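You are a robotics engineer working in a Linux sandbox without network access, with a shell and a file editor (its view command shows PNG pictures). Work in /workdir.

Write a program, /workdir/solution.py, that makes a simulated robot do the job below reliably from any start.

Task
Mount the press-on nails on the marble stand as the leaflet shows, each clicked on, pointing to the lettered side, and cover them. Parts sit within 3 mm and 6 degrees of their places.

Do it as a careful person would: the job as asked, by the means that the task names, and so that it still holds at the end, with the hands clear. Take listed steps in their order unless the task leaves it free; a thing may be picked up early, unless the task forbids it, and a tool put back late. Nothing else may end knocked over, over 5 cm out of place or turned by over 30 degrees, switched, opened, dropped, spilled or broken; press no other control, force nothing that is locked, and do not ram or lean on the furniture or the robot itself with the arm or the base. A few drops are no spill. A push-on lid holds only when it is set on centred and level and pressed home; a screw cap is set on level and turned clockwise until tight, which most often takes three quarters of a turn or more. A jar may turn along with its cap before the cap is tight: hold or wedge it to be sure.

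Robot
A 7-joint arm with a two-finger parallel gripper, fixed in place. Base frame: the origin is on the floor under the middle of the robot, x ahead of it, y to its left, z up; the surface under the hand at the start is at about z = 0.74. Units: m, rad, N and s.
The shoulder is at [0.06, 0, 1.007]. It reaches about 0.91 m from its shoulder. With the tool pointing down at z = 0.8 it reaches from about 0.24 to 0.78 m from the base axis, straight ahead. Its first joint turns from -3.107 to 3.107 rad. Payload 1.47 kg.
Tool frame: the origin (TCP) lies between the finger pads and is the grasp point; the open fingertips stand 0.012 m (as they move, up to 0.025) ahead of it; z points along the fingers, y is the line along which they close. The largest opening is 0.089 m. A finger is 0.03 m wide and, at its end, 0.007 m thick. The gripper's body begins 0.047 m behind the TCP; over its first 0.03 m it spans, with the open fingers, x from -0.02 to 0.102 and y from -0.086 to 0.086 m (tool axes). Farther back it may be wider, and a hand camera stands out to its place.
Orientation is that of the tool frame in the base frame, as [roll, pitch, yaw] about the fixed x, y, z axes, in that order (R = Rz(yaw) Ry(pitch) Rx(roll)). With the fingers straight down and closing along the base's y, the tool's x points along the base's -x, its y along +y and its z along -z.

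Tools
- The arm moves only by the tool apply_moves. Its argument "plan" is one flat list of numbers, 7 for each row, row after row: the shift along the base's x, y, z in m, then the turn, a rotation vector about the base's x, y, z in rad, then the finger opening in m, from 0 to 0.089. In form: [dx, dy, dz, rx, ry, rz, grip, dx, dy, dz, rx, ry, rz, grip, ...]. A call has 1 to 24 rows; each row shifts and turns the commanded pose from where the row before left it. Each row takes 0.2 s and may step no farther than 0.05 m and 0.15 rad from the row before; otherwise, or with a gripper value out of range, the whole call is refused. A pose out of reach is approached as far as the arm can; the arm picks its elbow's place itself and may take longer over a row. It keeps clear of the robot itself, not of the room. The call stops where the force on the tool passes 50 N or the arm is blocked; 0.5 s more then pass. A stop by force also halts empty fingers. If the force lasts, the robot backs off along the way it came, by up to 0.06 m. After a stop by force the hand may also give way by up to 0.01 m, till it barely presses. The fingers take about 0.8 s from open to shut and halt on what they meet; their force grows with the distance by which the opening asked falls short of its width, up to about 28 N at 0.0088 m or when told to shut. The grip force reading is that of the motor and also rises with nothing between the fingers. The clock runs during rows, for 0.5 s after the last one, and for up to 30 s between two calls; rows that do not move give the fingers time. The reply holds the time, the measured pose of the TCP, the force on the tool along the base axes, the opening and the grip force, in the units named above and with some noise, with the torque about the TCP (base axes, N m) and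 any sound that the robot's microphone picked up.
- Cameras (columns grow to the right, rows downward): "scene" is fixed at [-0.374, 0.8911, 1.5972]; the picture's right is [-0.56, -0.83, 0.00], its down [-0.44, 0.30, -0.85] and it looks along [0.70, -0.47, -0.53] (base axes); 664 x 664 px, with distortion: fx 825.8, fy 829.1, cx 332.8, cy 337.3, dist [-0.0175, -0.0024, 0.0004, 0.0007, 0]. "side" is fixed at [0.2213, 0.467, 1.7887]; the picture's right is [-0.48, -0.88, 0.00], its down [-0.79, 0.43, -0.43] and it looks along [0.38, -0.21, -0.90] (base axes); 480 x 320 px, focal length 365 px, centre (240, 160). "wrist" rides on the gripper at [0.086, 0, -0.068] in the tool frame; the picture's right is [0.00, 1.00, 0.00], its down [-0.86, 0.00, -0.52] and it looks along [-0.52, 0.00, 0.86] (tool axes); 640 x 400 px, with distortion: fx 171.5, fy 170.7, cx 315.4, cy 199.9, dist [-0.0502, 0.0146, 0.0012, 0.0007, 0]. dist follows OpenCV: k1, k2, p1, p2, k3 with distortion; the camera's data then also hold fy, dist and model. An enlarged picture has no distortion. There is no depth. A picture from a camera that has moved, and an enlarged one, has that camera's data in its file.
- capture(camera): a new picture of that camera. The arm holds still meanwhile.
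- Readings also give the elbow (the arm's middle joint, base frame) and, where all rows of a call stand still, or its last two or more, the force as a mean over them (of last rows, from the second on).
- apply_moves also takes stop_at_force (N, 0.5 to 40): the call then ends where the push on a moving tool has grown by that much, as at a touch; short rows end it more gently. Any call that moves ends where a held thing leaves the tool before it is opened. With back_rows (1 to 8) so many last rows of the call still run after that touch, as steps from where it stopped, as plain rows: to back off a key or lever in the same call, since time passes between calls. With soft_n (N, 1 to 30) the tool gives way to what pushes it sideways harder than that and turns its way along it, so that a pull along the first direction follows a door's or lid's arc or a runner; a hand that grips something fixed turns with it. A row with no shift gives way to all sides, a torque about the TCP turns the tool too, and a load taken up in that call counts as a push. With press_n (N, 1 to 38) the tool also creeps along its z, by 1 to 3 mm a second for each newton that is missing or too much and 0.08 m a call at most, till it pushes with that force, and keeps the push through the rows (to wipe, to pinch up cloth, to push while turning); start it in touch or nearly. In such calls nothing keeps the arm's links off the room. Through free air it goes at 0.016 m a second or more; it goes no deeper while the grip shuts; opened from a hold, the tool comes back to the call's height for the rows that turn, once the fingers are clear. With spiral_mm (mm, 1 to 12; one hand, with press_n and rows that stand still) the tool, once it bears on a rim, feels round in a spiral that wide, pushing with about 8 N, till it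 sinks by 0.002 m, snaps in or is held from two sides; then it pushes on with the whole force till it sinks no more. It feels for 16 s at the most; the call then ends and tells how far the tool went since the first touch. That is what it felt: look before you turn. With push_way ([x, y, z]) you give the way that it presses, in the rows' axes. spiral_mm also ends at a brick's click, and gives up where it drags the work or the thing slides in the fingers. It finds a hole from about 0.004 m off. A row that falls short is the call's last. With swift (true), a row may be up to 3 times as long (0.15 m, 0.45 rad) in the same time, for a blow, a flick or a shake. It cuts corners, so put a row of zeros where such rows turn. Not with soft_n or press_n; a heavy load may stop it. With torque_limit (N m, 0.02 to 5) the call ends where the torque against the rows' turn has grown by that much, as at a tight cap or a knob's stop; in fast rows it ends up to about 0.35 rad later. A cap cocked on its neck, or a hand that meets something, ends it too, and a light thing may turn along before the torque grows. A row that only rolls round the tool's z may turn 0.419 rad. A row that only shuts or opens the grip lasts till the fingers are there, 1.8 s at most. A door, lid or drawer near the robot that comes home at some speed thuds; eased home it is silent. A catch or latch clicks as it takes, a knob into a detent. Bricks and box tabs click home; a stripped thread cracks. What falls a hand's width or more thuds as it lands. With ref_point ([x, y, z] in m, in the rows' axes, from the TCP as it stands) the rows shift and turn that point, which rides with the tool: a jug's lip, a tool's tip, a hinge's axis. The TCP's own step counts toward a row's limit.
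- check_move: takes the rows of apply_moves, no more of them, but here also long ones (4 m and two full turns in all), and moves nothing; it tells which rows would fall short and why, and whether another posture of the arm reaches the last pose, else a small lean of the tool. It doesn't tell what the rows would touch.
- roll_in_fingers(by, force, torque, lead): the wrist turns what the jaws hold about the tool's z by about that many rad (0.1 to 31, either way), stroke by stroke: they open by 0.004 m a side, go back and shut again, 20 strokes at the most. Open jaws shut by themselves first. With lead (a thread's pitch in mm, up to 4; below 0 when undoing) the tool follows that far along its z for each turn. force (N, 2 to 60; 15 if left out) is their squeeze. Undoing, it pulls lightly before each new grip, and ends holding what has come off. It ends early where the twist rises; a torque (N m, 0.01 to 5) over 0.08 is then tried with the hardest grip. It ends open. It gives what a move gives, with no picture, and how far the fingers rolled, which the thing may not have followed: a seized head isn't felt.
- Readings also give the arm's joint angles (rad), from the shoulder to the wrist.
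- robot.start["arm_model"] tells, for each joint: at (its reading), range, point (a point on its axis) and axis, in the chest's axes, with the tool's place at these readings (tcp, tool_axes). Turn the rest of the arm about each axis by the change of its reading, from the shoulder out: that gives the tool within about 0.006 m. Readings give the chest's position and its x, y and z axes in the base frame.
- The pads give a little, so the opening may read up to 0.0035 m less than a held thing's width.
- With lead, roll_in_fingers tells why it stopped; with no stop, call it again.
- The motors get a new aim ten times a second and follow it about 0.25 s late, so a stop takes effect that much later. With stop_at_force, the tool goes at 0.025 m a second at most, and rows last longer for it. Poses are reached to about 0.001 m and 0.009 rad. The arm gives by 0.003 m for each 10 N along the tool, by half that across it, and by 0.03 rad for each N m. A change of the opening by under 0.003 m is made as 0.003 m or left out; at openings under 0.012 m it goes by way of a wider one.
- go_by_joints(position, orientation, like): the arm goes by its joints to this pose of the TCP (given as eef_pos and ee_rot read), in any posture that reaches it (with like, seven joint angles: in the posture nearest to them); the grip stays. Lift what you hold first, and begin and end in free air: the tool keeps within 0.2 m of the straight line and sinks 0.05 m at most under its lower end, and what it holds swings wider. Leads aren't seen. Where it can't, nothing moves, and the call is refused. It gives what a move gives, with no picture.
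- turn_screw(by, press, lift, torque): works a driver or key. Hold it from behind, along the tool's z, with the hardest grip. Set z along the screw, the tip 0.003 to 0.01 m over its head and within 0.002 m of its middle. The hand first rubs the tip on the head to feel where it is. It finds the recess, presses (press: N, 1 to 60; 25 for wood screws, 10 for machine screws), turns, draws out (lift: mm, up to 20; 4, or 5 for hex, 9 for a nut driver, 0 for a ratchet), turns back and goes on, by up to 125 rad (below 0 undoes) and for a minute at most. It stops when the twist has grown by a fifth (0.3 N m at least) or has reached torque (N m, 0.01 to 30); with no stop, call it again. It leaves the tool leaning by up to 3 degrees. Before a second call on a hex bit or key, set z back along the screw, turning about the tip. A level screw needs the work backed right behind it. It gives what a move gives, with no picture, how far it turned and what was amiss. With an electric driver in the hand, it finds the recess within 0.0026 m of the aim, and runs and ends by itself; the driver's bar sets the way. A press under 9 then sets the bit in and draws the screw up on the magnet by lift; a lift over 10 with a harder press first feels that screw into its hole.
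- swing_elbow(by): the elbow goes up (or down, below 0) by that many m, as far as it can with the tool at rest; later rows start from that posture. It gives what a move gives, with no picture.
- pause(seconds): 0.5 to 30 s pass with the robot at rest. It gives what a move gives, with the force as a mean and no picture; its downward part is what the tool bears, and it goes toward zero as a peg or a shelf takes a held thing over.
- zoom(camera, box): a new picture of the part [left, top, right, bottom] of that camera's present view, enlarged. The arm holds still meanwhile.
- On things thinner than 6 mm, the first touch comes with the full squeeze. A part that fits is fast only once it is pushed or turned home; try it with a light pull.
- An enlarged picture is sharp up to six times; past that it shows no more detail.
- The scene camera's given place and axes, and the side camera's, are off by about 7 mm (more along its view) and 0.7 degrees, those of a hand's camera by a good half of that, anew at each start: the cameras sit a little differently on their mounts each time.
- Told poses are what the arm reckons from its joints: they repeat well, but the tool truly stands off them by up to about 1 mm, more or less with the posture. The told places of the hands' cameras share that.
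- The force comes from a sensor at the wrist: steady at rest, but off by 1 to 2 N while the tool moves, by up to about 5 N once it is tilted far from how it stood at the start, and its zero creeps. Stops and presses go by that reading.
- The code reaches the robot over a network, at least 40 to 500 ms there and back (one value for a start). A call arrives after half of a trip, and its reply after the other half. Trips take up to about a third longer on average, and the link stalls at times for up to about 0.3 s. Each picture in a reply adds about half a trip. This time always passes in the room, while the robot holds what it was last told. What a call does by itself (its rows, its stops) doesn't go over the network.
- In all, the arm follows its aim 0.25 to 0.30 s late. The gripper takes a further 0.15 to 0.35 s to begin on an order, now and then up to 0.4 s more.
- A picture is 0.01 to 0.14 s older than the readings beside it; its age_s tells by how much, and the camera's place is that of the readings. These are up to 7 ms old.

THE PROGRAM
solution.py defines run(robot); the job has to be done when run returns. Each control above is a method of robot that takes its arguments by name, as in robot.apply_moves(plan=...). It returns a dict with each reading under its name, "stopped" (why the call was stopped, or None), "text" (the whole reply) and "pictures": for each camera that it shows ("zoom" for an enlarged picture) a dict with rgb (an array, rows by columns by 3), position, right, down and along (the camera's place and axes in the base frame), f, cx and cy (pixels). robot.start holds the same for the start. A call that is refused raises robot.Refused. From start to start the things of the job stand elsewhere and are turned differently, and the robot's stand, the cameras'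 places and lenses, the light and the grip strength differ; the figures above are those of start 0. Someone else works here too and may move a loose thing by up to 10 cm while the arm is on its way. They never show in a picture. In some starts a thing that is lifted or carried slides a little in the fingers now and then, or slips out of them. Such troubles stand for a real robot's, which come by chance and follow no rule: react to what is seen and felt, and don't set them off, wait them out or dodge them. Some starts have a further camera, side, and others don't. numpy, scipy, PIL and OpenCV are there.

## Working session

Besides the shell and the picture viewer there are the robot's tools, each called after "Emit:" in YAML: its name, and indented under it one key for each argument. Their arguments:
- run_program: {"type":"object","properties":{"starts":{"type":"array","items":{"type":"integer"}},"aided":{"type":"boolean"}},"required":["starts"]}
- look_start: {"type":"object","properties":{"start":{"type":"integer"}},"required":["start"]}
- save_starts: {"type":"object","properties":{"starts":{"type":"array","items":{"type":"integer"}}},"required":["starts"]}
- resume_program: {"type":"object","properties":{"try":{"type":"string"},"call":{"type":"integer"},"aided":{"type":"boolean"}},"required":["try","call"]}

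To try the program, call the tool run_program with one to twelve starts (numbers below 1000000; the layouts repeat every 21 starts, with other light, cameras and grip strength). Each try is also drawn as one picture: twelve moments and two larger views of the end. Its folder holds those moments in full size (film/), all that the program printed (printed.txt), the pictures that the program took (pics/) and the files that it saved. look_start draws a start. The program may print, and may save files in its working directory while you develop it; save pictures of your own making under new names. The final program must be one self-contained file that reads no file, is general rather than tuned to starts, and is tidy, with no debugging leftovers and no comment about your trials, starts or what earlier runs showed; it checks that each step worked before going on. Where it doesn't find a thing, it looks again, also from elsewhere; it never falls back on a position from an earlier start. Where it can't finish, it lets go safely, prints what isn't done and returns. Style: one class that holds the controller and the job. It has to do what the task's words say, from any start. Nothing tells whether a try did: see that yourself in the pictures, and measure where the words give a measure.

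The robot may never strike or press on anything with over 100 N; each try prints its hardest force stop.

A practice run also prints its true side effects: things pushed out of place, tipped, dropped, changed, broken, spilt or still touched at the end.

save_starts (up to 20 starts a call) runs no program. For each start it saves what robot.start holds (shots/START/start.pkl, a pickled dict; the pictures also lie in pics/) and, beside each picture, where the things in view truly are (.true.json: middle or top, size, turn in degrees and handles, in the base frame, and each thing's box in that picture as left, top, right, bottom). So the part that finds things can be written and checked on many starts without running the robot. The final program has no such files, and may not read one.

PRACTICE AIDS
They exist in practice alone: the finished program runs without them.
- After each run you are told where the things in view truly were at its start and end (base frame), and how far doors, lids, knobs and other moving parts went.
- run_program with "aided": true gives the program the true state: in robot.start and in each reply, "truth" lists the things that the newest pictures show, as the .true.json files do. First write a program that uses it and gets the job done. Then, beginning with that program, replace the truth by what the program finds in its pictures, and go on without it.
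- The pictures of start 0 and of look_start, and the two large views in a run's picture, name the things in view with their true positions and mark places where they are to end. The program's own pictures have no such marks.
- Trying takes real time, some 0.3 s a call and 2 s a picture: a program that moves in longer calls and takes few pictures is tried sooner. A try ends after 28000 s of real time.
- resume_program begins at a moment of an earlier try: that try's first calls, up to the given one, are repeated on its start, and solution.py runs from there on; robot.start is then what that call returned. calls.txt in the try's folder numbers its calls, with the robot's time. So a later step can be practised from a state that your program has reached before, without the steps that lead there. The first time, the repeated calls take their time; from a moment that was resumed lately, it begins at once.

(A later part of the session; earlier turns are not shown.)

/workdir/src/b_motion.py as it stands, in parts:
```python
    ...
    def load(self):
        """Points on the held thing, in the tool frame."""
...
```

Emit:
run_program:
  starts: [0,8]
  aided: true

```text
start 0: the program crashed; ended at 35 s after 29 calls; force stops 0; side effects: none; picture: runs/011_start0/film.png
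truly, at the start (base frame, m): marble nail stand middle [0.512, 0.156, 0.753], turned -86.0 degrees; nail tip holder middle [0.464, 0.522, 0.749], turned 89.0 degrees; nail tip holder middle [0.477, 0.578, 0.763], turned 12.0 degrees; nail tip holder middle [0.54, 0.455, 0.771], turned -90.0 degrees; nail tip holder middle [0.596, 0.674, 0.763], turned -117.0 degrees; nail tip holder middle [0.471, 0.437, 0.749], turned -94.0 degrees; clear dust cover middle [0.628, 0.17, 0.782], turned -95.0 degrees; red press-on nail middle [0.583, -0.226, 0.756], turned -26.0 degrees; pink press-on nail middle [0.587, -0.152, 0.754], turned -87.0 degrees; white press-on nail middle [0.716, -0.173, 0.748], turned -109.0 degrees; purple press-on nail middle [0.538, -0.145, 0.756], turned -90.0 degrees; blue press-on nail middle [0.428, -0.076, 0.746], turned 125.0 degrees; nail tip board middle [0.55, -0.145, 0.747], turned -90.0 degrees
truly, at the end (base frame, m): marble nail stand middle [0.512, 0.156, 0.753], turned -86.0 degrees; nail tip holder middle [0.464, 0.522, 0.749], turned 89.0 degrees; nail tip holder middle [0.477, 0.578, 0.763], turned 12.0 degrees; nail tip holder middle [0.54, 0.455, 0.771], turned -90.0 degrees; nail tip holder middle [0.596, 0.674, 0.763], turned -117.0 degrees; nail tip holder middle [0.471, 0.437, 0.749], turned -94.0 degrees; clear dust cover middle [0.628, 0.17, 0.782], turned -95.0 degrees; red press-on nail middle [0.583, -0.226, 0.756], turned -26.0 degrees; pink press-on nail middle [0.587, -0.152, 0.754], turned -87.0 degrees; white press-on nail middle [0.716, -0.173, 0.748], turned -109.0 degrees; purple press-on nail middle [0.538, -0.145, 0.756], turned -90.0 degrees; blue press-on nail middle [0.428, -0.076, 0.746], turned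 125.0 degrees; tip holder board middle [0.55, 0.455, 0.744], turned -90.0 degrees
tiles 27.948503732681274
Traceback (most recent call last):
  File "solution.py", line 465, in run
    c=np.array(x['centre']); ax=turn((x['yaw']+180)*DEG*UP); n=x['name']; foot=np.r_[c[:2],.74]
                                      ~^^^^^^^
KeyError: 'yaw'

start 8: the program ran to its end; ended at 137 s after 109 calls; force stops 0; side effects: none; picture: runs/011_start8/film.png
truly, at the start (base frame, m): marble nail stand middle [0.611, 0.047, 0.753], turned -85.0 degrees; nail tip holder middle [0.778, 0.35, 0.763], turned 48.0 degrees; nail tip holder middle [0.791, 0.434, 0.763], turned -126.0 degrees; nail tip holder middle [0.64, 0.355, 0.771], turned -90.0 degrees; nail tip holder middle [0.563, 0.233, 0.749], turned -91.0 degrees; nail tip holder middle [0.489, 0.358, 0.763], turned -116.0 degrees; clear dust cover middle [0.749, 0.068, 0.782], turned -103.0 degrees; red press-on nail middle [0.751, -0.26, 0.748], turned -149.0 degrees; pink press-on nail middle [0.631, -0.167, 0.754], turned -13.0 degrees; white press-on nail middle [0.753, -0.177, 0.748], turned 88.0 degrees; purple press-on nail middle [0.638, -0.245, 0.756], turned -90.0 degrees; blue press-on nail middle [0.679, -0.158, 0.754], turned -52.0 degrees; nail tip board middle [0.65, -0.245, 0.747], turned -90.0 degrees
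truly, at the end (base frame, m): marble nail stand middle [0.611, 0.047, 0.753], turned -85.0 degrees; nail tip holder middle [0.778, 0.35, 0.763], turned 48.0 degrees; nail tip holder middle [0.791, 0.434, 0.763], turned -126.0 degrees; nail tip holder middle [0.64, 0.355, 0.771], turned -90.0 degrees; nail tip holder middle [0.563, 0.233, 0.749], turned -91.0 degrees; nail tip holder middle [0.489, 0.358, 0.763], turned -116.0 degrees; clear dust cover middle [0.749, 0.068, 0.782], turned -103.0 degrees; red press-on nail middle [0.751, -0.26, 0.748], turned -149.0 degrees; pink press-on nail middle [0.631, -0.167, 0.754], turned -13.0 degrees; white press-on nail middle [0.753, -0.177, 0.748], turned 88.0 degrees; purple press-on nail middle [0.638, -0.245, 0.756], turned -90.0 degrees; blue press-on nail middle [0.679, -0.158, 0.754], turned -52.0 degrees; tip holder board middle [0.65, 0.355, 0.744], turned -90.0 degrees
tiles 31.763777017593384
holder [0.791 0.434 0.763] no clear view was found
all 115.24576139450073
```

```bash
cd /workdir && ls && cat src/a_head.py && cat src/b_motion.py
```

```text
crop.py
devlib.py
dump.py
e.py
e0.py
f1.py
f2.py
f3.py
mk.sh
mont.py
off.py
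pics
runs
shots
solution.py
src
start0
x1.npy
x2.npy
"""Mounts five press-on nails on their marble stand and covers them.

Every part is located by fitting its known outline to enlarged pictures of the
hand camera.  Parts that lie tipped over or cannot be taken from straight above
are first stood up in front of the stand.  Units are m, rad and N; shapes are
written in mm.
"""
from types import SimpleNamespace as Record

import cv2
import numpy as np
from scipy.spatial.transform import Rotation

MM = 0.001
DEG = np.pi / 180
UP = np.array([0.0, 0.0, 1.0])

# Nails in the leaflet's order, thumb to little finger: length and width.
NAILS = {"red": (33, 15.8), "pink": (30, 13), "white": (32, 14), "purple": (30, 12.8), "blue": (26, 12.3)}
# Cross-sections of a shell: place along it, half width, arch (as shares) and ridge height.
SHELL = [(-.42, .22, .05, 15.8), (-.38, .36, .15, 15.7), (-.28, .495, .3, 16.2), (-.12, .5, .3, 16.6),
         (.04, .51, .31, 16.6), (.22, .45, .25, 16.3), (.38, .34, .14, 15.6), (.5, .2, .05, 14.9),
         (.58, .05, .01, 14.6)]
# Turned shapes as convex pieces of (radius, height).
SOCKET = [(5.85, 0), (6.25, .4), (6.25, 13.4)]
HOLDER = [[(9, 0), (9.85, .8), (9.85, 13.5), (6, 17.8)], [(6, 17.8), (6, 34)],
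          [(8.1, 34), (8.85, 34.8), (8.85, 37.2), (8.1, 38)], [(3.15, 38), (3.15, 45), (2.25, 46)]]
KNOB = [(8, 66), (8, 84)]
MARBLE = (250, 80, 0, 20)
PLATE = (220, 48, 20, 27)
BOARD = (280, 90, 0, 8)
COVER = (228, 56, 0, 66)
HOLE_PITCH = 44 * MM
FLANGE_TOP = 38 * MM
PAD_HALF = 15 * MM
WIDE_OPEN = 0.089


class Setback(Exception):
    """A step did not work and has to be tried afresh."""


def turn(vector):
    return Rotation.from_rotvec(vector).as_matrix()


def rotvec(matrix):
    return Rotation.from_matrix(matrix).as_rotvec()


def unit(vector):
    return vector / (np.linalg.norm(vector, axis=-1, keepdims=True) + 1e-12)


def heading(vector):
    return np.arctan2(vector[1], vector[0])


def wrap(angle):
    return (angle + np.pi) % (2 * np.pi) - np.pi


def level(yaw):
    return np.array([np.cos(yaw), np.sin(yaw), 0.0])


def hand_axes(yaw, lean=0.0):
    """Fingers down, camera looking towards yaw; a positive lean lowers the camera's side."""
    return turn(yaw * UP) @ turn([0, -lean, 0]) @ np.diag([-1.0, 1.0, -1.0])


def fingertip(opening):
    """How far the fingertips stand ahead of the TCP."""
    return np.sqrt(0.055 ** 2 - ((opening - 0.017) / 2) ** 2) - 0.0299


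def turned(profile, sides=40):
    angles = np.arange(sides) * 2 * np.pi / sides
    return np.array([[r * np.cos(a), r * np.sin(a), z] for r, z in profile for a in angles]) * MM


def cuboid(length, width, bottom, top):
    return np.array([[x * length, y * width, z] for x in (-.5, .5) for y in (-.5, .5) for z in (bottom, top)]) * MM


def shell(length, width):
    points = []
    for along, half, arch, ridge in SHELL:
        points += [[along * length, c * half * width, ridge - arch * width * c * c]
                   for c in (-1, -.75, -.4, 0, .4, .75, 1)]
        points += [[along * length, c * half * width, ridge - arch * width - .7] for c in (-.95, .95)]
    return np.array(points) * MM


SHAPES = {colour: [shell(*size), turned(SOCKET)] for colour, size in NAILS.items()}
SHAPES.update(holder=[turned(piece) for piece in HOLDER], stand=[cuboid(*PLATE)], board=[cuboid(*BOARD)],
              cover=[turned(KNOB, 8)])


class NailDisplay:
    """The arm's controller and the job."""

    def __init__(self, robot):
        self.robot = robot
        start = robot.start
        model, chest = start["arm_model"], np.array(start["chest position"])
        self.arm = Record(at=np.array(model["at"]), points=np.array(model["point"]) + chest,
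                          axes=unit(np.array(model["axis"])), tcp=np.array(model["tcp"]) + chest,
                          tool=Rotation.from_matrix(np.transpose(model["tool_axes"])).as_matrix(),
                          low=np.array(model["range"])[:, 0], high=np.array(model["range"])[:, 1])
        self.shoulder = self.arm.points[0]
        self.grip = min(start["width"], WIDE_OPEN)
        self.held = None
        self.heard = []
        self.read(start)
        self.lens = start["pictures"]["wrist"]
        self.mount_place = self.axes.T @ (self.lens["position"] - self.tcp)
        self.mount_axes = self.axes.T @ self.camera_axes(self.lens)
        self.mount_error = np.zeros(6)
        self.table = 0.74
        self.stand = self.cover = self.leaflet = None
        self.parts, self.boards, self.clutter = [], [], []

    # ---- Kinematics and clearance

    def forward(self, joints):
        """Tool pose, joint points and joint axes for rows of joint angles."""
        arm = self.arm
        axes, shift = np.tile(np.eye(3), (len(joints), 1, 1)), np.zeros((len(joints), 3))
        points, directions = [], []
        for i in range(7):
            points.append(axes @ arm.points[i] + shift)
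            directions.append(axes @ arm.axes[i])
            axes = axes @ turn(np.outer(joints[:, i] - arm.at[i], arm.axes[i]))
            shift = points[-1] - axes @ arm.points[i]
        return axes @ arm.tcp + shift, axes @ arm.tool, np.stack(points, 1), np.stack(directions, 1)

    def inverse(self, tcp, axes, seeds, rounds=30):
        """Joint angles near the seeds for tool poses, and by how much they miss."""
        joints = np.array(seeds, float)
        low, high = self.arm.low + 0.1, self.arm.high - 0.1
        low[3], low[6], high[6] = 0.6, -9, 9
        for _ in range(rounds):
            at, now, points, directions = self.forward(joints)
            miss = np.c_[tcp - at, 0.25 * rotvec(axes @ now.transpose(0, 2, 1))]
            jacobian = np.concatenate([np.cross(directions, at[:, None] - points), 0.25 * directions], 2)
            normal = jacobian.transpose(0, 2, 1) @ jacobian + 3e-4 * np.eye(6)
            step = (jacobian @ np.linalg.solve(normal, miss[..., None]))[..., 0]
            joints = np.clip(joints + step / np.maximum(1, np.abs(step).max(1, keepdims=True) / 0.35), low, high)
        return joints, np.linalg.norm(miss, axis=1)

    def postures(self, tcp, axes):
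        """The best posture for each tool pose and its cost, which is infinite where there is none."""
        swings = (-1.3, -0.7, 0, 0.7, 1.3)
        count = len(swings) + 1
        seeds = np.array([row for p in tcp for row in [self.joints] + [
            [heading(p - self.shoulder) + 1.2 * k, -0.1 - 0.5 * abs(k), -0.9 * k, 1.9, -0.5 * k, 1.4, 0]
            for k in swings]])
        tcp, axes = np.repeat(tcp, count, 0), np.repeat(axes, count, 0)
        rest = self.forward(seeds)[1].transpose(0, 2, 1) @ axes
        seeds[:, 6] += np.arctan2(rest[:, 1, 0] - rest[:, 0, 1], rest[:, 0, 0] + rest[:, 1, 1])
        joints, miss = self.inverse(tcp, axes, seeds)
        joints[:, 6] = wrap(joints[:, 6])
        elbow = self.forward(joints)[2][:, 3, 2]
        margin = np.minimum(joints - self.arm.low, self.arm.high - joints).min(1)
        gap = self.arm_clearance(joints, self.solids())
        cost = (0.15 * np.abs(joints - self.joints).sum(1) + 10 * np.maximum(0, 0.45 - margin)
                + 3 * np.maximum(0, 1.0 - joints[:, 3]) + 3 * np.maximum(0, 0.5 - np.abs(joints[:, 5]))
                + 6 * np.maximum(0, self.shoulder[2] + 0.17 - elbow) + 60 * np.maximum(0, 0.03 - gap))
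        cost[(miss > 1 * MM) | (margin < 0.2) | (gap < 5 * MM)] = np.inf
        best = cost.reshape(-1, count).argmin(1) + np.arange(0, len(cost), count)
        return joints[best], cost[best]

    @staticmethod
    def solid(thing, length, width, bottom, top, rounding=0, offset=(0, 0)):
        """A box with rounded upright edges that rides with a thing."""
        centre = thing.place + thing.axes @ np.array([*offset, (bottom + top) / 2]) * MM
        return Record(axes=thing.axes, centre=centre, rounding=rounding * MM,
                      half=np.array([length, width, top - bottom]) * MM / 2)

    def solids(self, without=None):
        """Everything known on the table.  Flat tops are set low, since fingertips work close above them."""
        found = [self.solid(Record(axes=np.eye(3), place=self.table * UP), 5000, 5000, -500, -1.5)] + self.clutter
        for board in self.boards:
            found.append(self.solid(board, *BOARD[:2], -20, BOARD[3] - 1.5))
            found += [self.solid(board, 6.5, 6.5, 0, 15, 3.2, peg) for peg in board.pegs]
        if self.stand:
            found += [self.solid(self.stand, *box[:2], -20, box[3] - 1.5) for box in (MARBLE, PLATE)]
        if self.cover and self.cover is not without and self.cover is not self.held:
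            found += [self.solid(self.cover, *COVER), self.solid(self.cover, 16, 16, 66, 84, 8)]
        if self.leaflet:
            found.append(self.solid(self.leaflet, 430, 300, 0, 305, offset=(0, 146)))
        for part in self.parts:
            if part is without or part is self.held:
                continue
            if not part.fitted:
                found.append(self.solid(part, 50, 50, -20, 55 if part.kind == "holder" else 26, 25))
            elif part.kind == "holder":
                found += [self.solid(part, 20, 20, 0, 38, 10), self.solid(part, 7, 7, 38, 46, 3.5)]
            else:
                length, width = NAILS[part.kind]
                found += [self.solid(part, 13, 13, 0, 14, 6.5),
                          self.solid(part, length, width, 11, 17, 5, (0.08 * length, 0))]
        return found

    @staticmethod
    def distance(points, solids):
        """Signed distance from each point to the nearest solid."""
        nearest = np.full(points.shape[:-1], 1.0)
        flat = points.reshape(-1, 3)
        middle = flat.mean(0)
        spread = np.linalg.norm(flat - middle, axis=1).max()
        for solid in solids:
            if np.linalg.norm(solid.centre - middle) > spread + np.linalg.norm(solid.half) + 0.12:
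                continue
            x, y, z = np.moveaxis(np.abs((points - solid.centre) @ solid.axes) - solid.half, -1, 0)
            x, y = x + solid.rounding, y + solid.rounding
            side = np.hypot(np.maximum(x, 0), np.maximum(y, 0)) + np.minimum(np.maximum(x, y), 0) - solid.rounding
            nearest = np.minimum(nearest, np.hypot(np.maximum(side, 0), np.maximum(z, 0))
                                 + np.minimum(np.maximum(side, z), 0))
        return nearest

    @staticmethod
    def hand_balls(opening):
        """Balls (x, y, z, radius in the tool frame) that cover the fingers, the body and the camera."""
        half, tip = opening / 2 / MM, fingertip(opening) / MM
        balls = []
        for side in (-1, 1):
            balls += [(x, side * (half + y), tip, 0) for x in np.linspace(-15, 15, 9) for y in (0, 3.5, 7)]
            balls += [(x, side * (half + 3.5), tip - z, 3.5) for x in (-12, 12) for z in range(5, 40, 6)]
            balls += [(x, side * (half + 9), tip - z, 4.5) for x in (-4, 4) for z in (12, 20, 28)]
            balls += [(0, side * (half + y), tip - z, r) for y, z, r in ((7, 42, 13), (23, 54, 13), (38, 65, 13))]
        balls += [(0, y, z, r) for y in (-26, 0, 26) for z, r in ((-68, 30), (-95, 34), (-125, 39))]
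        balls += [(-41, y, z, 17) for y in (-9, 9) for z in (-89, -107)]
        balls += [(91, 0, -78, 23), (68, 0, -96, 13), (48, 0, -110, 13), (0, 0, -170, 58)]
        return np.array(balls) * MM

    def hand_clearance(self, tcp, axes, opening, solids, load=None):
        """The least gap round the hand, and round the points that it carries, for each tool pose."""
        balls = self.hand_balls(opening)
        if load is not None:
            balls = np.vstack([balls, np.c_[load, np.zeros(len(load))]])
        points = balls[:, :3] @ axes.transpose(0, 2, 1) + tcp[:, None]
        return (self.distance(points, solids) - balls[:, 3]).min(1)

    def arm_clearance(self, joints, solids):
        """The least gap round the forearm and the wrist for each posture."""
        tcp, axes, points, _ = self.forward(joints)
        balls = [points[:, 3] + (points[:, 4] - points[:, 3]) * share for share in np.linspace(0, 1, 7)]
        balls += [tcp - axes[:, :, 2] * back for back in (0.21, 0.25)]
        return (self.distance(np.stack(balls, 1), solids) - 0.062).min(1)

    def load(self):
        """Points on the held thing, in the tool frame."""
        thing = self.held
        if thing is None:
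            return None
        if thing.kind == "cover":
            points = np.array([[x, y, z] for x in np.linspace(-114, 114, 20) for y in (-28, 28) for z in (0, 66)]) * MM
        else:
            points = np.vstack(SHAPES[thing.kind])[::3]
        return points @ thing.axes_in_hand.T + thing.place_in_hand

    # ---- Motion

    def read(self, reply):
        self.tcp = np.array(reply["eef_pos"], float)
        self.axes = Rotation.from_euler("xyz", reply["ee_rot"]).as_matrix()
        self.joints = np.array(reply["joint angles"], float)
        self.width = reply["width"]
        self.force = np.array(reply["ft_force"], float)
        self.stopped = reply["stopped"]
        if reply.get("heard"):
            self.heard.append(str(reply["heard"]))
        thing = self.held
        if thing is not None:
            thing.axes, thing.place = self.axes @ thing.axes_in_hand, self.tcp + self.axes @ thing.place_in_hand
            if self.width < 5 * MM:
                self.held, thing.lost = None, True
                raise Setback(f"the {thing.name} slipped out of the fingers")

    def settle(self):
        self.read(self.robot.pause(seconds=0.5))

    def rows(self, shift, twist=(0, 0, 0), count=1, **options):
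        """Shifts and turns the commanded pose in equal rows; tells whether they all ran."""
        row = [float(value) for value in (*np.divide(shift, count), *np.divide(twist, count), self.grip)]
        for done in range(0, count, 24):
            self.read(self.robot.apply_moves(plan=row * min(24, count - done), **options))
            if self.stopped:
                return False
        return True

    def move(self, tcp, axes=None, step=0.02, **options):
        """Goes in a straight line; tells whether it got there without a stop."""
        shift = tcp - self.tcp
        twist = np.zeros(3) if axes is None else rotvec(axes @ self.axes.T)
        count = int(np.ceil(max(np.linalg.norm(shift) / step, np.linalg.norm(twist) / 0.1, 1)))
        return self.rows(shift, twist, count, **options)

        self.grip = float(np.clip(opening, 0, WIDE_OPEN))
        self.rows((0, 0, 0))

    def route(self, tcp, axes, joints, height, inward):
        """Postures that lead to a pose: up to a height, across (bowed towards the base) and down."""
        start, end = self.tcp.copy(), np.array(tcp)
        start[2], end[2] = max(start[2], height), max(end[2], height)
        change = np.abs(joints - self.joints)
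        hops = int(np.ceil(max(change[:6].max() / 0.5, change[6] / 1.5, np.linalg.norm(end - start) / 0.15,
                               3 if inward else 1)))
        share = np.linspace(0, 1, hops + 1)[:, None]
        seeds = self.joints + share * (joints - self.joints)
        places = start + share * (end - start)
        places[:, :2] -= inward * np.sin(np.pi * share) * unit(places[:, :2] - self.shoulder[:2])
        radial = places[:, :2] - self.shoulder[:2]
        places[1:-1, :2] += (unit(radial) * np.maximum(0, 0.27 - np.linalg.norm(radial, axis=1))[:, None])[1:-1]
        path = self.inverse(places, self.forward(seeds)[1], seeds, 15)[0]
        return np.vstack([self.joints, path, joints])

    def route_clearance(self, path, solids):
        """The least gap along a route, less what its two ends lack of a comfortable one."""
        fine = np.vstack([np.linspace(a, b, 7) for a, b in zip(path, path[1:])])
        tcp, axes = self.forward(fine)[:2]
        gap = np.minimum(self.hand_clearance(tcp, axes, self.grip if self.held is None else self.width, solids,
                                             self.load()), self.arm_clearance(fine, solids))
        wanted = np.full(len(gap), 0.018)
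        wanted[:7], wanted[-7:] = min(0.018, gap[0] - 2 * MM), min(0.018, gap[-1] - 2 * MM)
        if np.any(path[1:-1, 6] > self.arm.high[6] - 0.04) or np.any(path[1:-1, 6] < self.arm.low[6] + 0.04):
            return -1.0
        return (gap - wanted).min()

    def travel(self, tcp, axes, joints=None):
        """Goes to a pose in free air by the lowest clear route."""
        if joints is None:
            found, cost = self.postures(tcp[None], axes[None])
            if not np.isfinite(cost[0]):
                raise Setback("a pose is out of reach")
            joints = found[0]
        solids = self.solids()
        lowest = min(self.tcp[2], tcp[2])
        routes = (self.route(tcp, axes, joints, lowest + rise, inward)
                  for rise in (0, 0.02, 0.04, 0.06, 0.09, 0.13, 0.18, 0.25) for inward in (0, 0.1))
        path = next((path for path in routes if self.route_clearance(path, solids) >= 0), None)
        if path is None:
            raise Setback("no clear route was found")
        places, turns = self.forward(path)[:2]
        places[-1], turns[-1] = tcp, axes
        for i in range(1, len(path)):
            if i < len(path) - 1 and min(np.abs(path[i] - ends).max() for ends in (self.joints, joints)) < 0.03:
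                continue
            self.hop(places[i], turns[i], path[i])

    def hop(self, tcp, axes, joints):
        try:
            self.read(self.robot.go_by_joints(
                position=tcp.tolist(), orientation=Rotation.from_matrix(axes).as_euler("xyz").tolist(),
                like=np.clip(joints, self.arm.low, self.arm.high).tolist()))
        except self.robot.Refused:
            self.move(tcp, axes)
        if self.stopped or np.linalg.norm(tcp - self.tcp) > 0.015:
            raise Setback("the arm was held up on its way")
```

```bash
cd /workdir && cat src/c_camera.py && cat src/dev_collect.py && cat off.py
```

```text
    # ---- Pictures

    @staticmethod
    def camera_axes(picture):
        return Rotation.from_matrix(np.transpose([picture[key] for key in ("right", "down", "along")])).as_matrix()

    def picture(self, target, reach):
        """An enlarged picture of the hand camera that shows this much above and below a point."""
        lens = self.lens
        height, width = lens["rgb"].shape[:2]
        seen = (self.axes @ self.mount_axes).T @ (target - self.tcp - self.axes @ self.mount_place)
        ray = seen[:2] / max(seen[2], 0.02)
        k1, k2 = lens.get("dist", (0, 0))[:2]
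        centre = ray * (1 + k1 * (ray @ ray) + k2 * (ray @ ray) ** 2) * lens["f"] + (lens["cx"], lens["cy"])
        half = np.clip(lens["f"] * reach / max(seen[2], 0.02), height / 12, height / 2) * np.array([width / height, 1])
        centre = np.clip(centre, half, (width, height) - half)
        box = [int(round(value)) for value in (*(centre - half), *(centre + half))]
        shot = self.robot.zoom(camera="wrist", box=box)["pictures"]["zoom"]
        return self.view(shot, self.tcp, self.axes, self.width)

    def view(self, shot, tcp, axes, opening):
        rgb = np.asarray(shot["rgb"], np.float32)
        return Record(rgb=rgb, soft=cv2.GaussianBlur(np.sqrt(rgb), (0, 0), 1.0), f=shot["f"],
                      centre=np.array([shot["cx"], shot["cy"]]), place=np.array(shot["position"], float),
                      axes=self.camera_axes(shot), tcp=tcp, tool=axes, opening=opening)

    def eye(self, view, error=None):
        """Where the camera truly stood."""
        error = self.mount_error if error is None else error
        return view.place + view.axes @ error[:3], view.axes @ cv2.Rodrigues(error[3:])[0]

    def project(self, view, points, error=None):
        place, axes = self.eye(view, error)
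        seen = (points - place) @ axes
        return seen[..., :2] / np.maximum(seen[..., 2:], 0.01) * view.f + view.centre

    def ground_point(self, view, pixels, height):
        """Where the rays through pixels meet a level plane."""
        place, axes = self.eye(view)
        flat = (np.asarray(pixels, float) - view.centre) / view.f
        rays = np.concatenate([flat, np.ones_like(flat[..., :1])], -1) @ axes.T
        return place + rays * (height - place[2]) / np.minimum(rays[..., 2:], -0.05)

    def camera_pose(self, target, yaw, slant, distance, above=0.0):
        """The tool pose that sees a point at a slant from the vertical, so far above the picture's middle."""
        pitch = np.arctan2(-self.mount_axes[0, 2], self.mount_axes[2, 2])
        axes = hand_axes(yaw, slant + above - pitch)
        sight = level(yaw) * np.sin(slant) - UP * np.cos(slant)
        return target - distance * sight - axes @ self.mount_place, axes

    def face(self, target, distance, slants=(30, 45), yaws=None, above=0.0, own=None):
        """Brings the camera to a clear view of a point."""
        yaws = np.arange(0, 360, 20) * DEG if yaws is None else yaws
        choices = [(yaw, slant * DEG, far, 0.4 * rank + 12 * (far - distance)) for yaw in yaws
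                   for rank, slant in enumerate(slants) for far in (distance, distance + 0.04, distance + 0.09)]
        tcp, axes = map(np.array, zip(*(self.camera_pose(target, *choice[:3], above) for choice in choices)))
        eyes = tcp + axes @ self.mount_place
        sight = target + unit(eyes - target)[:, None] * np.arange(0.012, 0.12, 0.006)[:, None]
        hidden = np.maximum(0, 0.008 - self.distance(sight, self.solids(own))).max(1)
        cost = np.array([choice[3] for choice in choices]) + 300 * hidden
        clear = np.flatnonzero(self.hand_clearance(tcp, axes, self.grip, self.solids()) > 0.02)
        if len(clear):
            joints, effort = self.postures(tcp[clear], axes[clear])
            total = cost[clear] + effort
            if np.isfinite(total.min()):
                best = total.argmin()
                self.travel(tcp[clear[best]], axes[clear[best]], joints[best])
                self.settle()
                return
        raise Setback("no clear view was found")

    def tiles(self):
        """Overlapping pictures of all the table that is in reach."""
        side = 1 if self.tcp[1] >= 0 else -1
        for radius, slant, yaw in [(0.68, 30, a) for a in (44, 15, -15, -44)] + [(0.37, 8, a) for a in (-40, 0, 40)]:
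            yaw *= side * DEG
            target = np.r_[self.shoulder[:2], self.table] + radius * level(yaw)
            self.face(target, 0.36 / np.cos(slant * DEG), (slant,), yaw + np.array([0, -10, 10]) * DEG, 20 * DEG)
            yield self.picture(target, 0.18)


import pickle, time
class Dev(NailDisplay):
    n=0
    def view(self, shot, tcp, axes, opening):
        self.n+=1
        pickle.dump(dict(shot={k:(cv2.imencode('.png',v)[1] if k=='rgb' else v) for k,v in shot.items()},tcp=tcp,axes=axes,opening=opening,tag=self.tag),open('v%03d.pkl'%self.n,'wb'))
        return super().view(shot,tcp,axes,opening)
def run(robot):
    d=Dev(robot); truth={}
    def note(r):
        t=r.get('truth') or []
        for x in (t['things'] if isinstance(t,dict) else t): truth[(x['name'],tuple(x['centre']))]=x
        return r
    note(robot.start); z=robot.zoom; robot.zoom=lambda **k: note(z(**k))
    pickle.dump({k:v for k,v in robot.start.items()},open('start.pkl','wb'))
    d.tag='tile'; t0=time.time()
    for v in d.tiles(): pass
    print('tiles',time.time()-t0)
    T=list(truth.values())
    for x in T:
        c=np.array(x['centre']); ax=turn((x['yaw']+180)*DEG*UP); n=x['name']; foot=np.r_[c[:2],.74]
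        if 'stand' in n and 'marble' in n: d.stand=Record(axes=ax,place=foot)
        if 'cover' in n: d.cover=Record(axes=ax,place=foot)
        if 'board' in n: d.boards.append(Record(axes=ax,place=foot,pegs=[]))
        if 'press-on' in n or n=='nail tip holder': d.parts.append(Record(axes=np.eye(3),place=foot,fitted=False,kind='holder' if 'holder' in n else n.split()[0],c=c))
    d.clutter=[d.solid(Record(axes=np.eye(3),place=d.stand.place+[.34,0,0]),280,520,0,280)]
    S=d.stand.place+.027*UP
    d.tag='leaflet'; P=d.stand.place+[.24,0,.06]; d.face(P,.42,(45,),[0],15*DEG); d.picture(P,.2)
    d.tag='cover'; P=d.cover.place+.04*UP; d.face(P,.24,(20,),[0,.2,-.2],15*DEG,d.cover); d.picture(P,.09); d.picture(P+.035*UP,.02)
    d.tag='stand'; d.face(S,.24,(15,),[np.pi/2,-np.pi/2],16*DEG); d.picture(S,.13)
    for p in sorted(d.parts,key=lambda p:heading(p.place)):
        d.tag=(p.kind,p.c.tolist())
        try:
            d.face(p.c,.16,own=p); d.picture(p.c,.03)
            for s in (1,-1):
                q=d.tcp+s*.06*d.axes[:,1]+.01*UP
                if d.hand_clearance(q[None],d.axes[None],d.grip,d.solids())[0]>.015 and d.inverse(q[None],d.axes[None],d.joints[None])[1][0]<.001: d.move(q); d.settle(); d.picture(p.c,.03); break
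        except Setback as e: print(p.kind,p.c,e)
    pickle.dump(list(truth.values()),open('truth.pkl','wb'))
    print('all',time.time()-t0)
import numpy as np, cv2, pickle
from types import SimpleNamespace as NS
from scipy.spatial.transform import Rotation as Rot
from scipy.optimize import least_squares
np.set_printoptions(suppress=True,linewidth=170,precision=4)
def rv(v): return cv2.Rodrigues(np.array(v,float))[0]
def load(f):
    d=pickle.load(open(f+'.pkl','rb')); p=d['pic']
    rgb=cv2.imread(f+'.png')[...,::-1].copy()
    return NS(rgb=rgb,img=cv2.GaussianBlur(np.sqrt(rgb.astype(np.float32)),(0,0),1),o=np.array(p['position']),A=Rot.from_matrix(np.array([p['right'],p['down'],p['along']]).T).as_matrix(),f=p['f'],c=np.array([p['cx'],p['cy']]),d=d,name=f)
def cam(v,he): return v.o+v.A@he[:3], v.A@rv(he[3:])
def proj(v,he,P):
    o,A=cam(v,he); x=(P-o)@A; return x[...,:2]/x[...,2:]*v.f+v.c
def ring(r,z,n=40,x=0):
    a=np.arange(n)*2*np.pi/n; return np.c_[x+r*np.cos(a),r*np.sin(a),np.full(n,z)]
def box(a,b,z0,z1): return np.array([[x,y,z] for x in (-a/2,a/2) for y in (-b/2,b/2) for z in (z0,z1)])
def contour(v,he,parts,R,t,step=4):
    """returns (part,i0,i1,w), uv, n"""
    U=[proj(v,he,p@R.T+t) for p in parts]; H=[cv2.convexHull(u.astype(np.float32),returnPoints=False)[:,0] for u in U]
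    out=[]; base=0
    for k,(u,h) in enumerate(zip(U,H)):
        a,b=h,np.roll(h,-1); d=u[b]-u[a]; L=np.linalg.norm(d,axis=1); c=np.r_[0,np.cumsum(L)]
        s=np.arange(step/2,c[-1],step); j=np.searchsorted(c,s)-1; w=(s-c[j])/L[j]
        uv=u[a[j]]+d[j]*w[:,None]; n=np.c_[d[j,1],-d[j,0]]/L[j,None]
        o,A=cam(v,he); z=((parts[k]@R.T+t)-o)@A[:,2]; w=w*z[a[j]]/(w*z[a[j]]+(1-w)*z[b[j]])
        keep=np.ones(len(s),bool)
        for m,(u2,h2) in enumerate(zip(U,H)):
            if m!=k:
                poly=u2[h2].astype(np.float32); keep&=np.array([cv2.pointPolygonTest(poly,tuple(map(float,x)),False)<0 for x in uv+2*n])
        out.append(np.c_[a[j]+base,b[j]+base,w,uv,n][keep]); base+=len(u)
    return np.vstack(out)
def search(v,uv,n,L):
    s=np.arange(-L,L+1); m=(uv[:,None]+s[None,:,None]*n[:,None]).astype(np.float32)
    pr=cv2.remap(v.img,m[...,0],m[...,1],cv2.INTER_LINEAR,borderMode=cv2.BORDER_REPLICATE)
    g=np.gradient(pr,axis=1); gm=g.mean(2,keepdims=True); g=np.sqrt((gm**2).sum(2)+6*((g-gm)**2).sum(2))
    i=(g*np.exp(-.5*(s/(.8*L))**2))[:,1:-1].argmax(1)+1; r=np.arange(len(i))
    a,b,c=g[r,i-1],g[r,i],g[r,i+1]; o=np.clip(.5*(a-c)/np.minimum(a-2*b+c,-1e-6),-1,1)
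    H,W=v.img.shape[:2]; ok=(b>.08)&(uv[:,0]>L)&(uv[:,0]<W-L)&(uv[:,1]>L)&(uv[:,1]<H-L)
    return s[i]+o,ok
def fit(x0,obs,sched,prior=None,verbose=True):
    """obs(x)->list of (view,he,parts,R,t)"""
    x=np.array(x0,float)
    for L in sched:
        M=[]
        for v,he,parts,R,t in obs(x):
            c=contour(v,he,parts,R,t); s,ok=search(v,c[:,3:5],c[:,5:],L); c=c[ok]; c[:,3:5]+=s[ok,None]*c[:,5:]; M.append(c)
        def res(x,split=False):
            r=[]
            for (v,he,parts,R,t),c in zip(obs(x),M):
                V=np.vstack(parts); X=V[c[:,0].astype(int)]*(1-c[:,2:3])+V[c[:,1].astype(int)]*c[:,2:3]
                r.append(((proj(v,he,X@R.T+t)-c[:,3:5])*c[:,5:]).sum(1))
            if split: return r
            return np.concatenate(r+([prior(x)] if prior else []))
        for it in range(3):
            r=res(x); J=np.array([(res(x+1e-6*e)-r)/1e-6 for e in np.eye(len(x))]).T
            w=1/(1+(r/(L/4))**2)
            if prior: w[-len(prior(x)):]=1
            x=x-np.linalg.solve(J.T@(J*w[:,None])+1e2*np.eye(len(x)),J.T@(w*r))
    if verbose: print('med px',[round(float(np.median(np.abs(r))),2) for r in res(x,True)])
    return x
def draw(items,out,cols=4,size=400,half=None):
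    ims=[]
    for v,he,parts,R,t in items:
        c=contour(v,he,parts,R,t,3); im=v.rgb.copy(); m=c[:,3:5].mean(0); h=half or int(np.abs(c[:,3:5]-m).max()*1.15); k=size/(2*h)
        im=cv2.warpAffine(im,np.array([[k,0,size/2-k*m[0]],[0,k,size/2-k*m[1]]]),(size,size),flags=cv2.INTER_CUBIC)
        for u in (c[:,3:5]-m)*k+size/2: cv2.circle(im,(int(round(u[0])),int(round(u[1]))),1,(0,255,0),-1)
        ims.append(im)
    while len(ims)%cols: ims.append(ims[0]*0)
    cv2.imwrite(out,np.vstack([np.hstack(ims[i:i+cols]) for i in range(0,len(ims),cols)])[...,::-1])

U=np.array([0,.04,.14,.3,.46,.64,.8,.92,1]); SH=np.array([0.43073, 0.71757, 0.99242, 0.99987, 1.02186, 0.90212, 0.68207, 0.40612, 0.10484, 0.04898, 0.14595, 0.30197, 0.29964, 0.31723, 0.25273, 0.14091, 0.05092, 0.01096, 0.01578, 0.01564, 0.01621, 0.01659, 0.01659, 0.0163, 0.01562, 0.01492, 0.01456, 0.00624, 0.01341]); HE=np.array([0.003479, 0.001234, -0.003854, -0.010975, 0.003354, -0.010831])
LW={'red':(.033,.016),'pink':(.030,.013),'white':(.032,.014),'purple':(.030,.013),'blue':(.026,.012)}
def nail(name):
    s=SH; L,W=LW[name]; hw,ze,zt=s[:9],s[9:18],s[18:27]; rs,zs=s[27:29]; P=[]; u0=-.42*L
    for i in range(9):
        for c in (-1,-.75,-.4,0,.4,.75,1): P.append([U[i]*L+u0,c*hw[i]*W/2,zt[i]-ze[i]*W*c*c])
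        for c in (-1,1): P.append([U[i]*L+u0,c*hw[i]*W/2*.95,zt[i]-ze[i]*W-.0007])
    return [np.array(P),np.vstack([ring(rs-.0004,0),ring(rs,.0004),ring(rs,zs)])]
def holder(p=np.array([9.8,13.5,6,17.8,34,8.8,38,3.1,46])/1e3):
    rb,zb,rn,zn,zf0,rf,zf1,rp,zt=p
    return [np.vstack([ring(rb-.0008,0),ring(rb,.0008),ring(rb,zb),ring(rn,zn)]),np.vstack([ring(rn,zn),ring(rn,zf0)]),
      np.vstack([ring(rf-.0007,zf0),ring(rf,zf0+.0008),ring(rf,zf1-.0008),ring(rf-.0007,zf1)]),np.vstack([ring(rp,zf1),ring(rp,zt-.001),ring(rp-.0009,zt)])]
```

```bash
cd /workdir && cat mk.sh mont.py crop.py dump.py && ls runs runs/011_start8 && cat > data.py <<'E'
import numpy as np, cv2, pickle, glob, os
np.set_printoptions(suppress=True,linewidth=170,precision=4)
def views(d):
    out=[]
    for f in sorted(glob.glob(d+'/v*.pkl')):
        v=pickle.load(open(f,'rb')); v['shot']['rgb']=cv2.imdecode(v['shot']['rgb'],1); v['file']=f; out.append(v)
    return out
def mont(ims,out,cols,w=None):
    ims=[np.clip(i,0,255).astype(np.uint8) for i in ims]
    if w: ims=[cv2.resize(i,(w,int(w*ims[0].shape[0]/ims[0].shape[1])),interpolation=cv2.INTER_AREA) for i in ims]
    while len(ims)%cols: ims.append(ims[0]*0)
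    cv2.imwrite(out,np.vstack([np.hstack(ims[i:i+cols]) for i in range(0,len(ims),cols)])[...,::-1])
E
python -c "
from data import *
V=views('runs/011_start8'); print([v['tag'] if isinstance(v['tag'],str) else v['tag'][0] for v in V]); mont([v['shot']['rgb'] for v in V[:12]],'m.png',3)"
```

```text
#!/bin/bash
cat devlib.py $1 > solution.py
import sys
from PIL import Image, ImageDraw
out=sys.argv[1]; cols=int(sys.argv[2]); w=int(sys.argv[3]); fs=sys.argv[4:]
ims=[Image.open(f).convert('RGB') for f in fs]
ims=[i.resize((w,int(i.height*w/i.width)),Image.LANCZOS) for i in ims]
h=max(i.height for i in ims)
W=Image.new('RGB',(cols*w,h*((len(ims)+cols-1)//cols)))
for k,i in enumerate(ims):
    ImageDraw.Draw(i).text((2,2),fs[k].split('/')[-1],fill=(255,0,0))
    W.paste(i,((k%cols)*w,(k//cols)*h))
W.save(out)
import sys
from PIL import Image, ImageDraw
out=sys.argv[1]; cols=int(sys.argv[2]); w=int(sys.argv[3]); frac=float(sys.argv[4]); fs=sys.argv[5:]
W=Image.new('RGB',(cols*w,w*((len(fs)+cols-1)//cols)))
for k,f in enumerate(fs):
    i=Image.open(f).convert('RGB'); h=min(i.size)*frac/2
    i=i.crop((int(i.width/2-h),int(i.height/2-h),int(i.width/2+h),int(i.height/2+h))).resize((w,w),Image.LANCZOS)
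    ImageDraw.Draw(i).text((2,2),f.split('/')[-1],fill=(255,0,0))
    W.paste(i,((k%cols)*w,(k//cols)*w))
W.save(out)
import json,glob,pickle,sys
import numpy as np
for s in range(21):
    try: d=pickle.load(open(f'shots/{s}/start.pkl','rb'))
    except: continue
    th={}
    for f in glob.glob(f'shots/{s}/pics/*.true.json'):
        for t in json.load(open(f))['things']:
            th[(t['name'],tuple(t['centre']))]=t
    print('==',s,d['eef_pos'],d['chest position'],list(d['pictures']),np.round(d['pictures']['scene']['position'],2),d['pictures']['scene']['f'],d['pictures']['wrist']['f'])
    for k in sorted(th):
        t=th[k]; print('  ',t['name'][:16].ljust(16),t['centre'],[round(1000*x) for x in t['size']],int(t['yaw']),t['tilt'])
runs:
002_start1
003_start1
004_start2
005_start1
006_start1
007_start1
008_start1
009_start1
010_start1
010_start22
010_start43
011_start0
011_start8

runs/011_start8:
calls.txt
film
film.png
pics
printed.txt
solution.py
start.pkl
truth.pkl
v001.pkl
v002.pkl
v003.pkl
v004.pkl
v005.pkl
v006.pkl
v007.pkl
v008.pkl
v009.pkl
v010.pkl
v011.pkl
v012.pkl
v013.pkl
v014.pkl
v015.pkl
v016.pkl
v017.pkl
v018.pkl
v019.pkl
v020.pkl
v021.pkl
v022.pkl
v023.pkl
v024.pkl
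v025.pkl
v026.pkl
v027.pkl
v028.pkl
v029.pkl
['tile', 'tile', 'tile', 'tile', 'tile', 'tile', 'tile', 'leaflet', 'cover', 'cover', 'stand', 'purple', 'purple', 'red', 'red', 'pink', 'pink', 'white', 'white', 'blue', 'blue', 'holder', 'holder', 'holder', 'holder', 'holder', 'holder', 'holder', 'holder']
```

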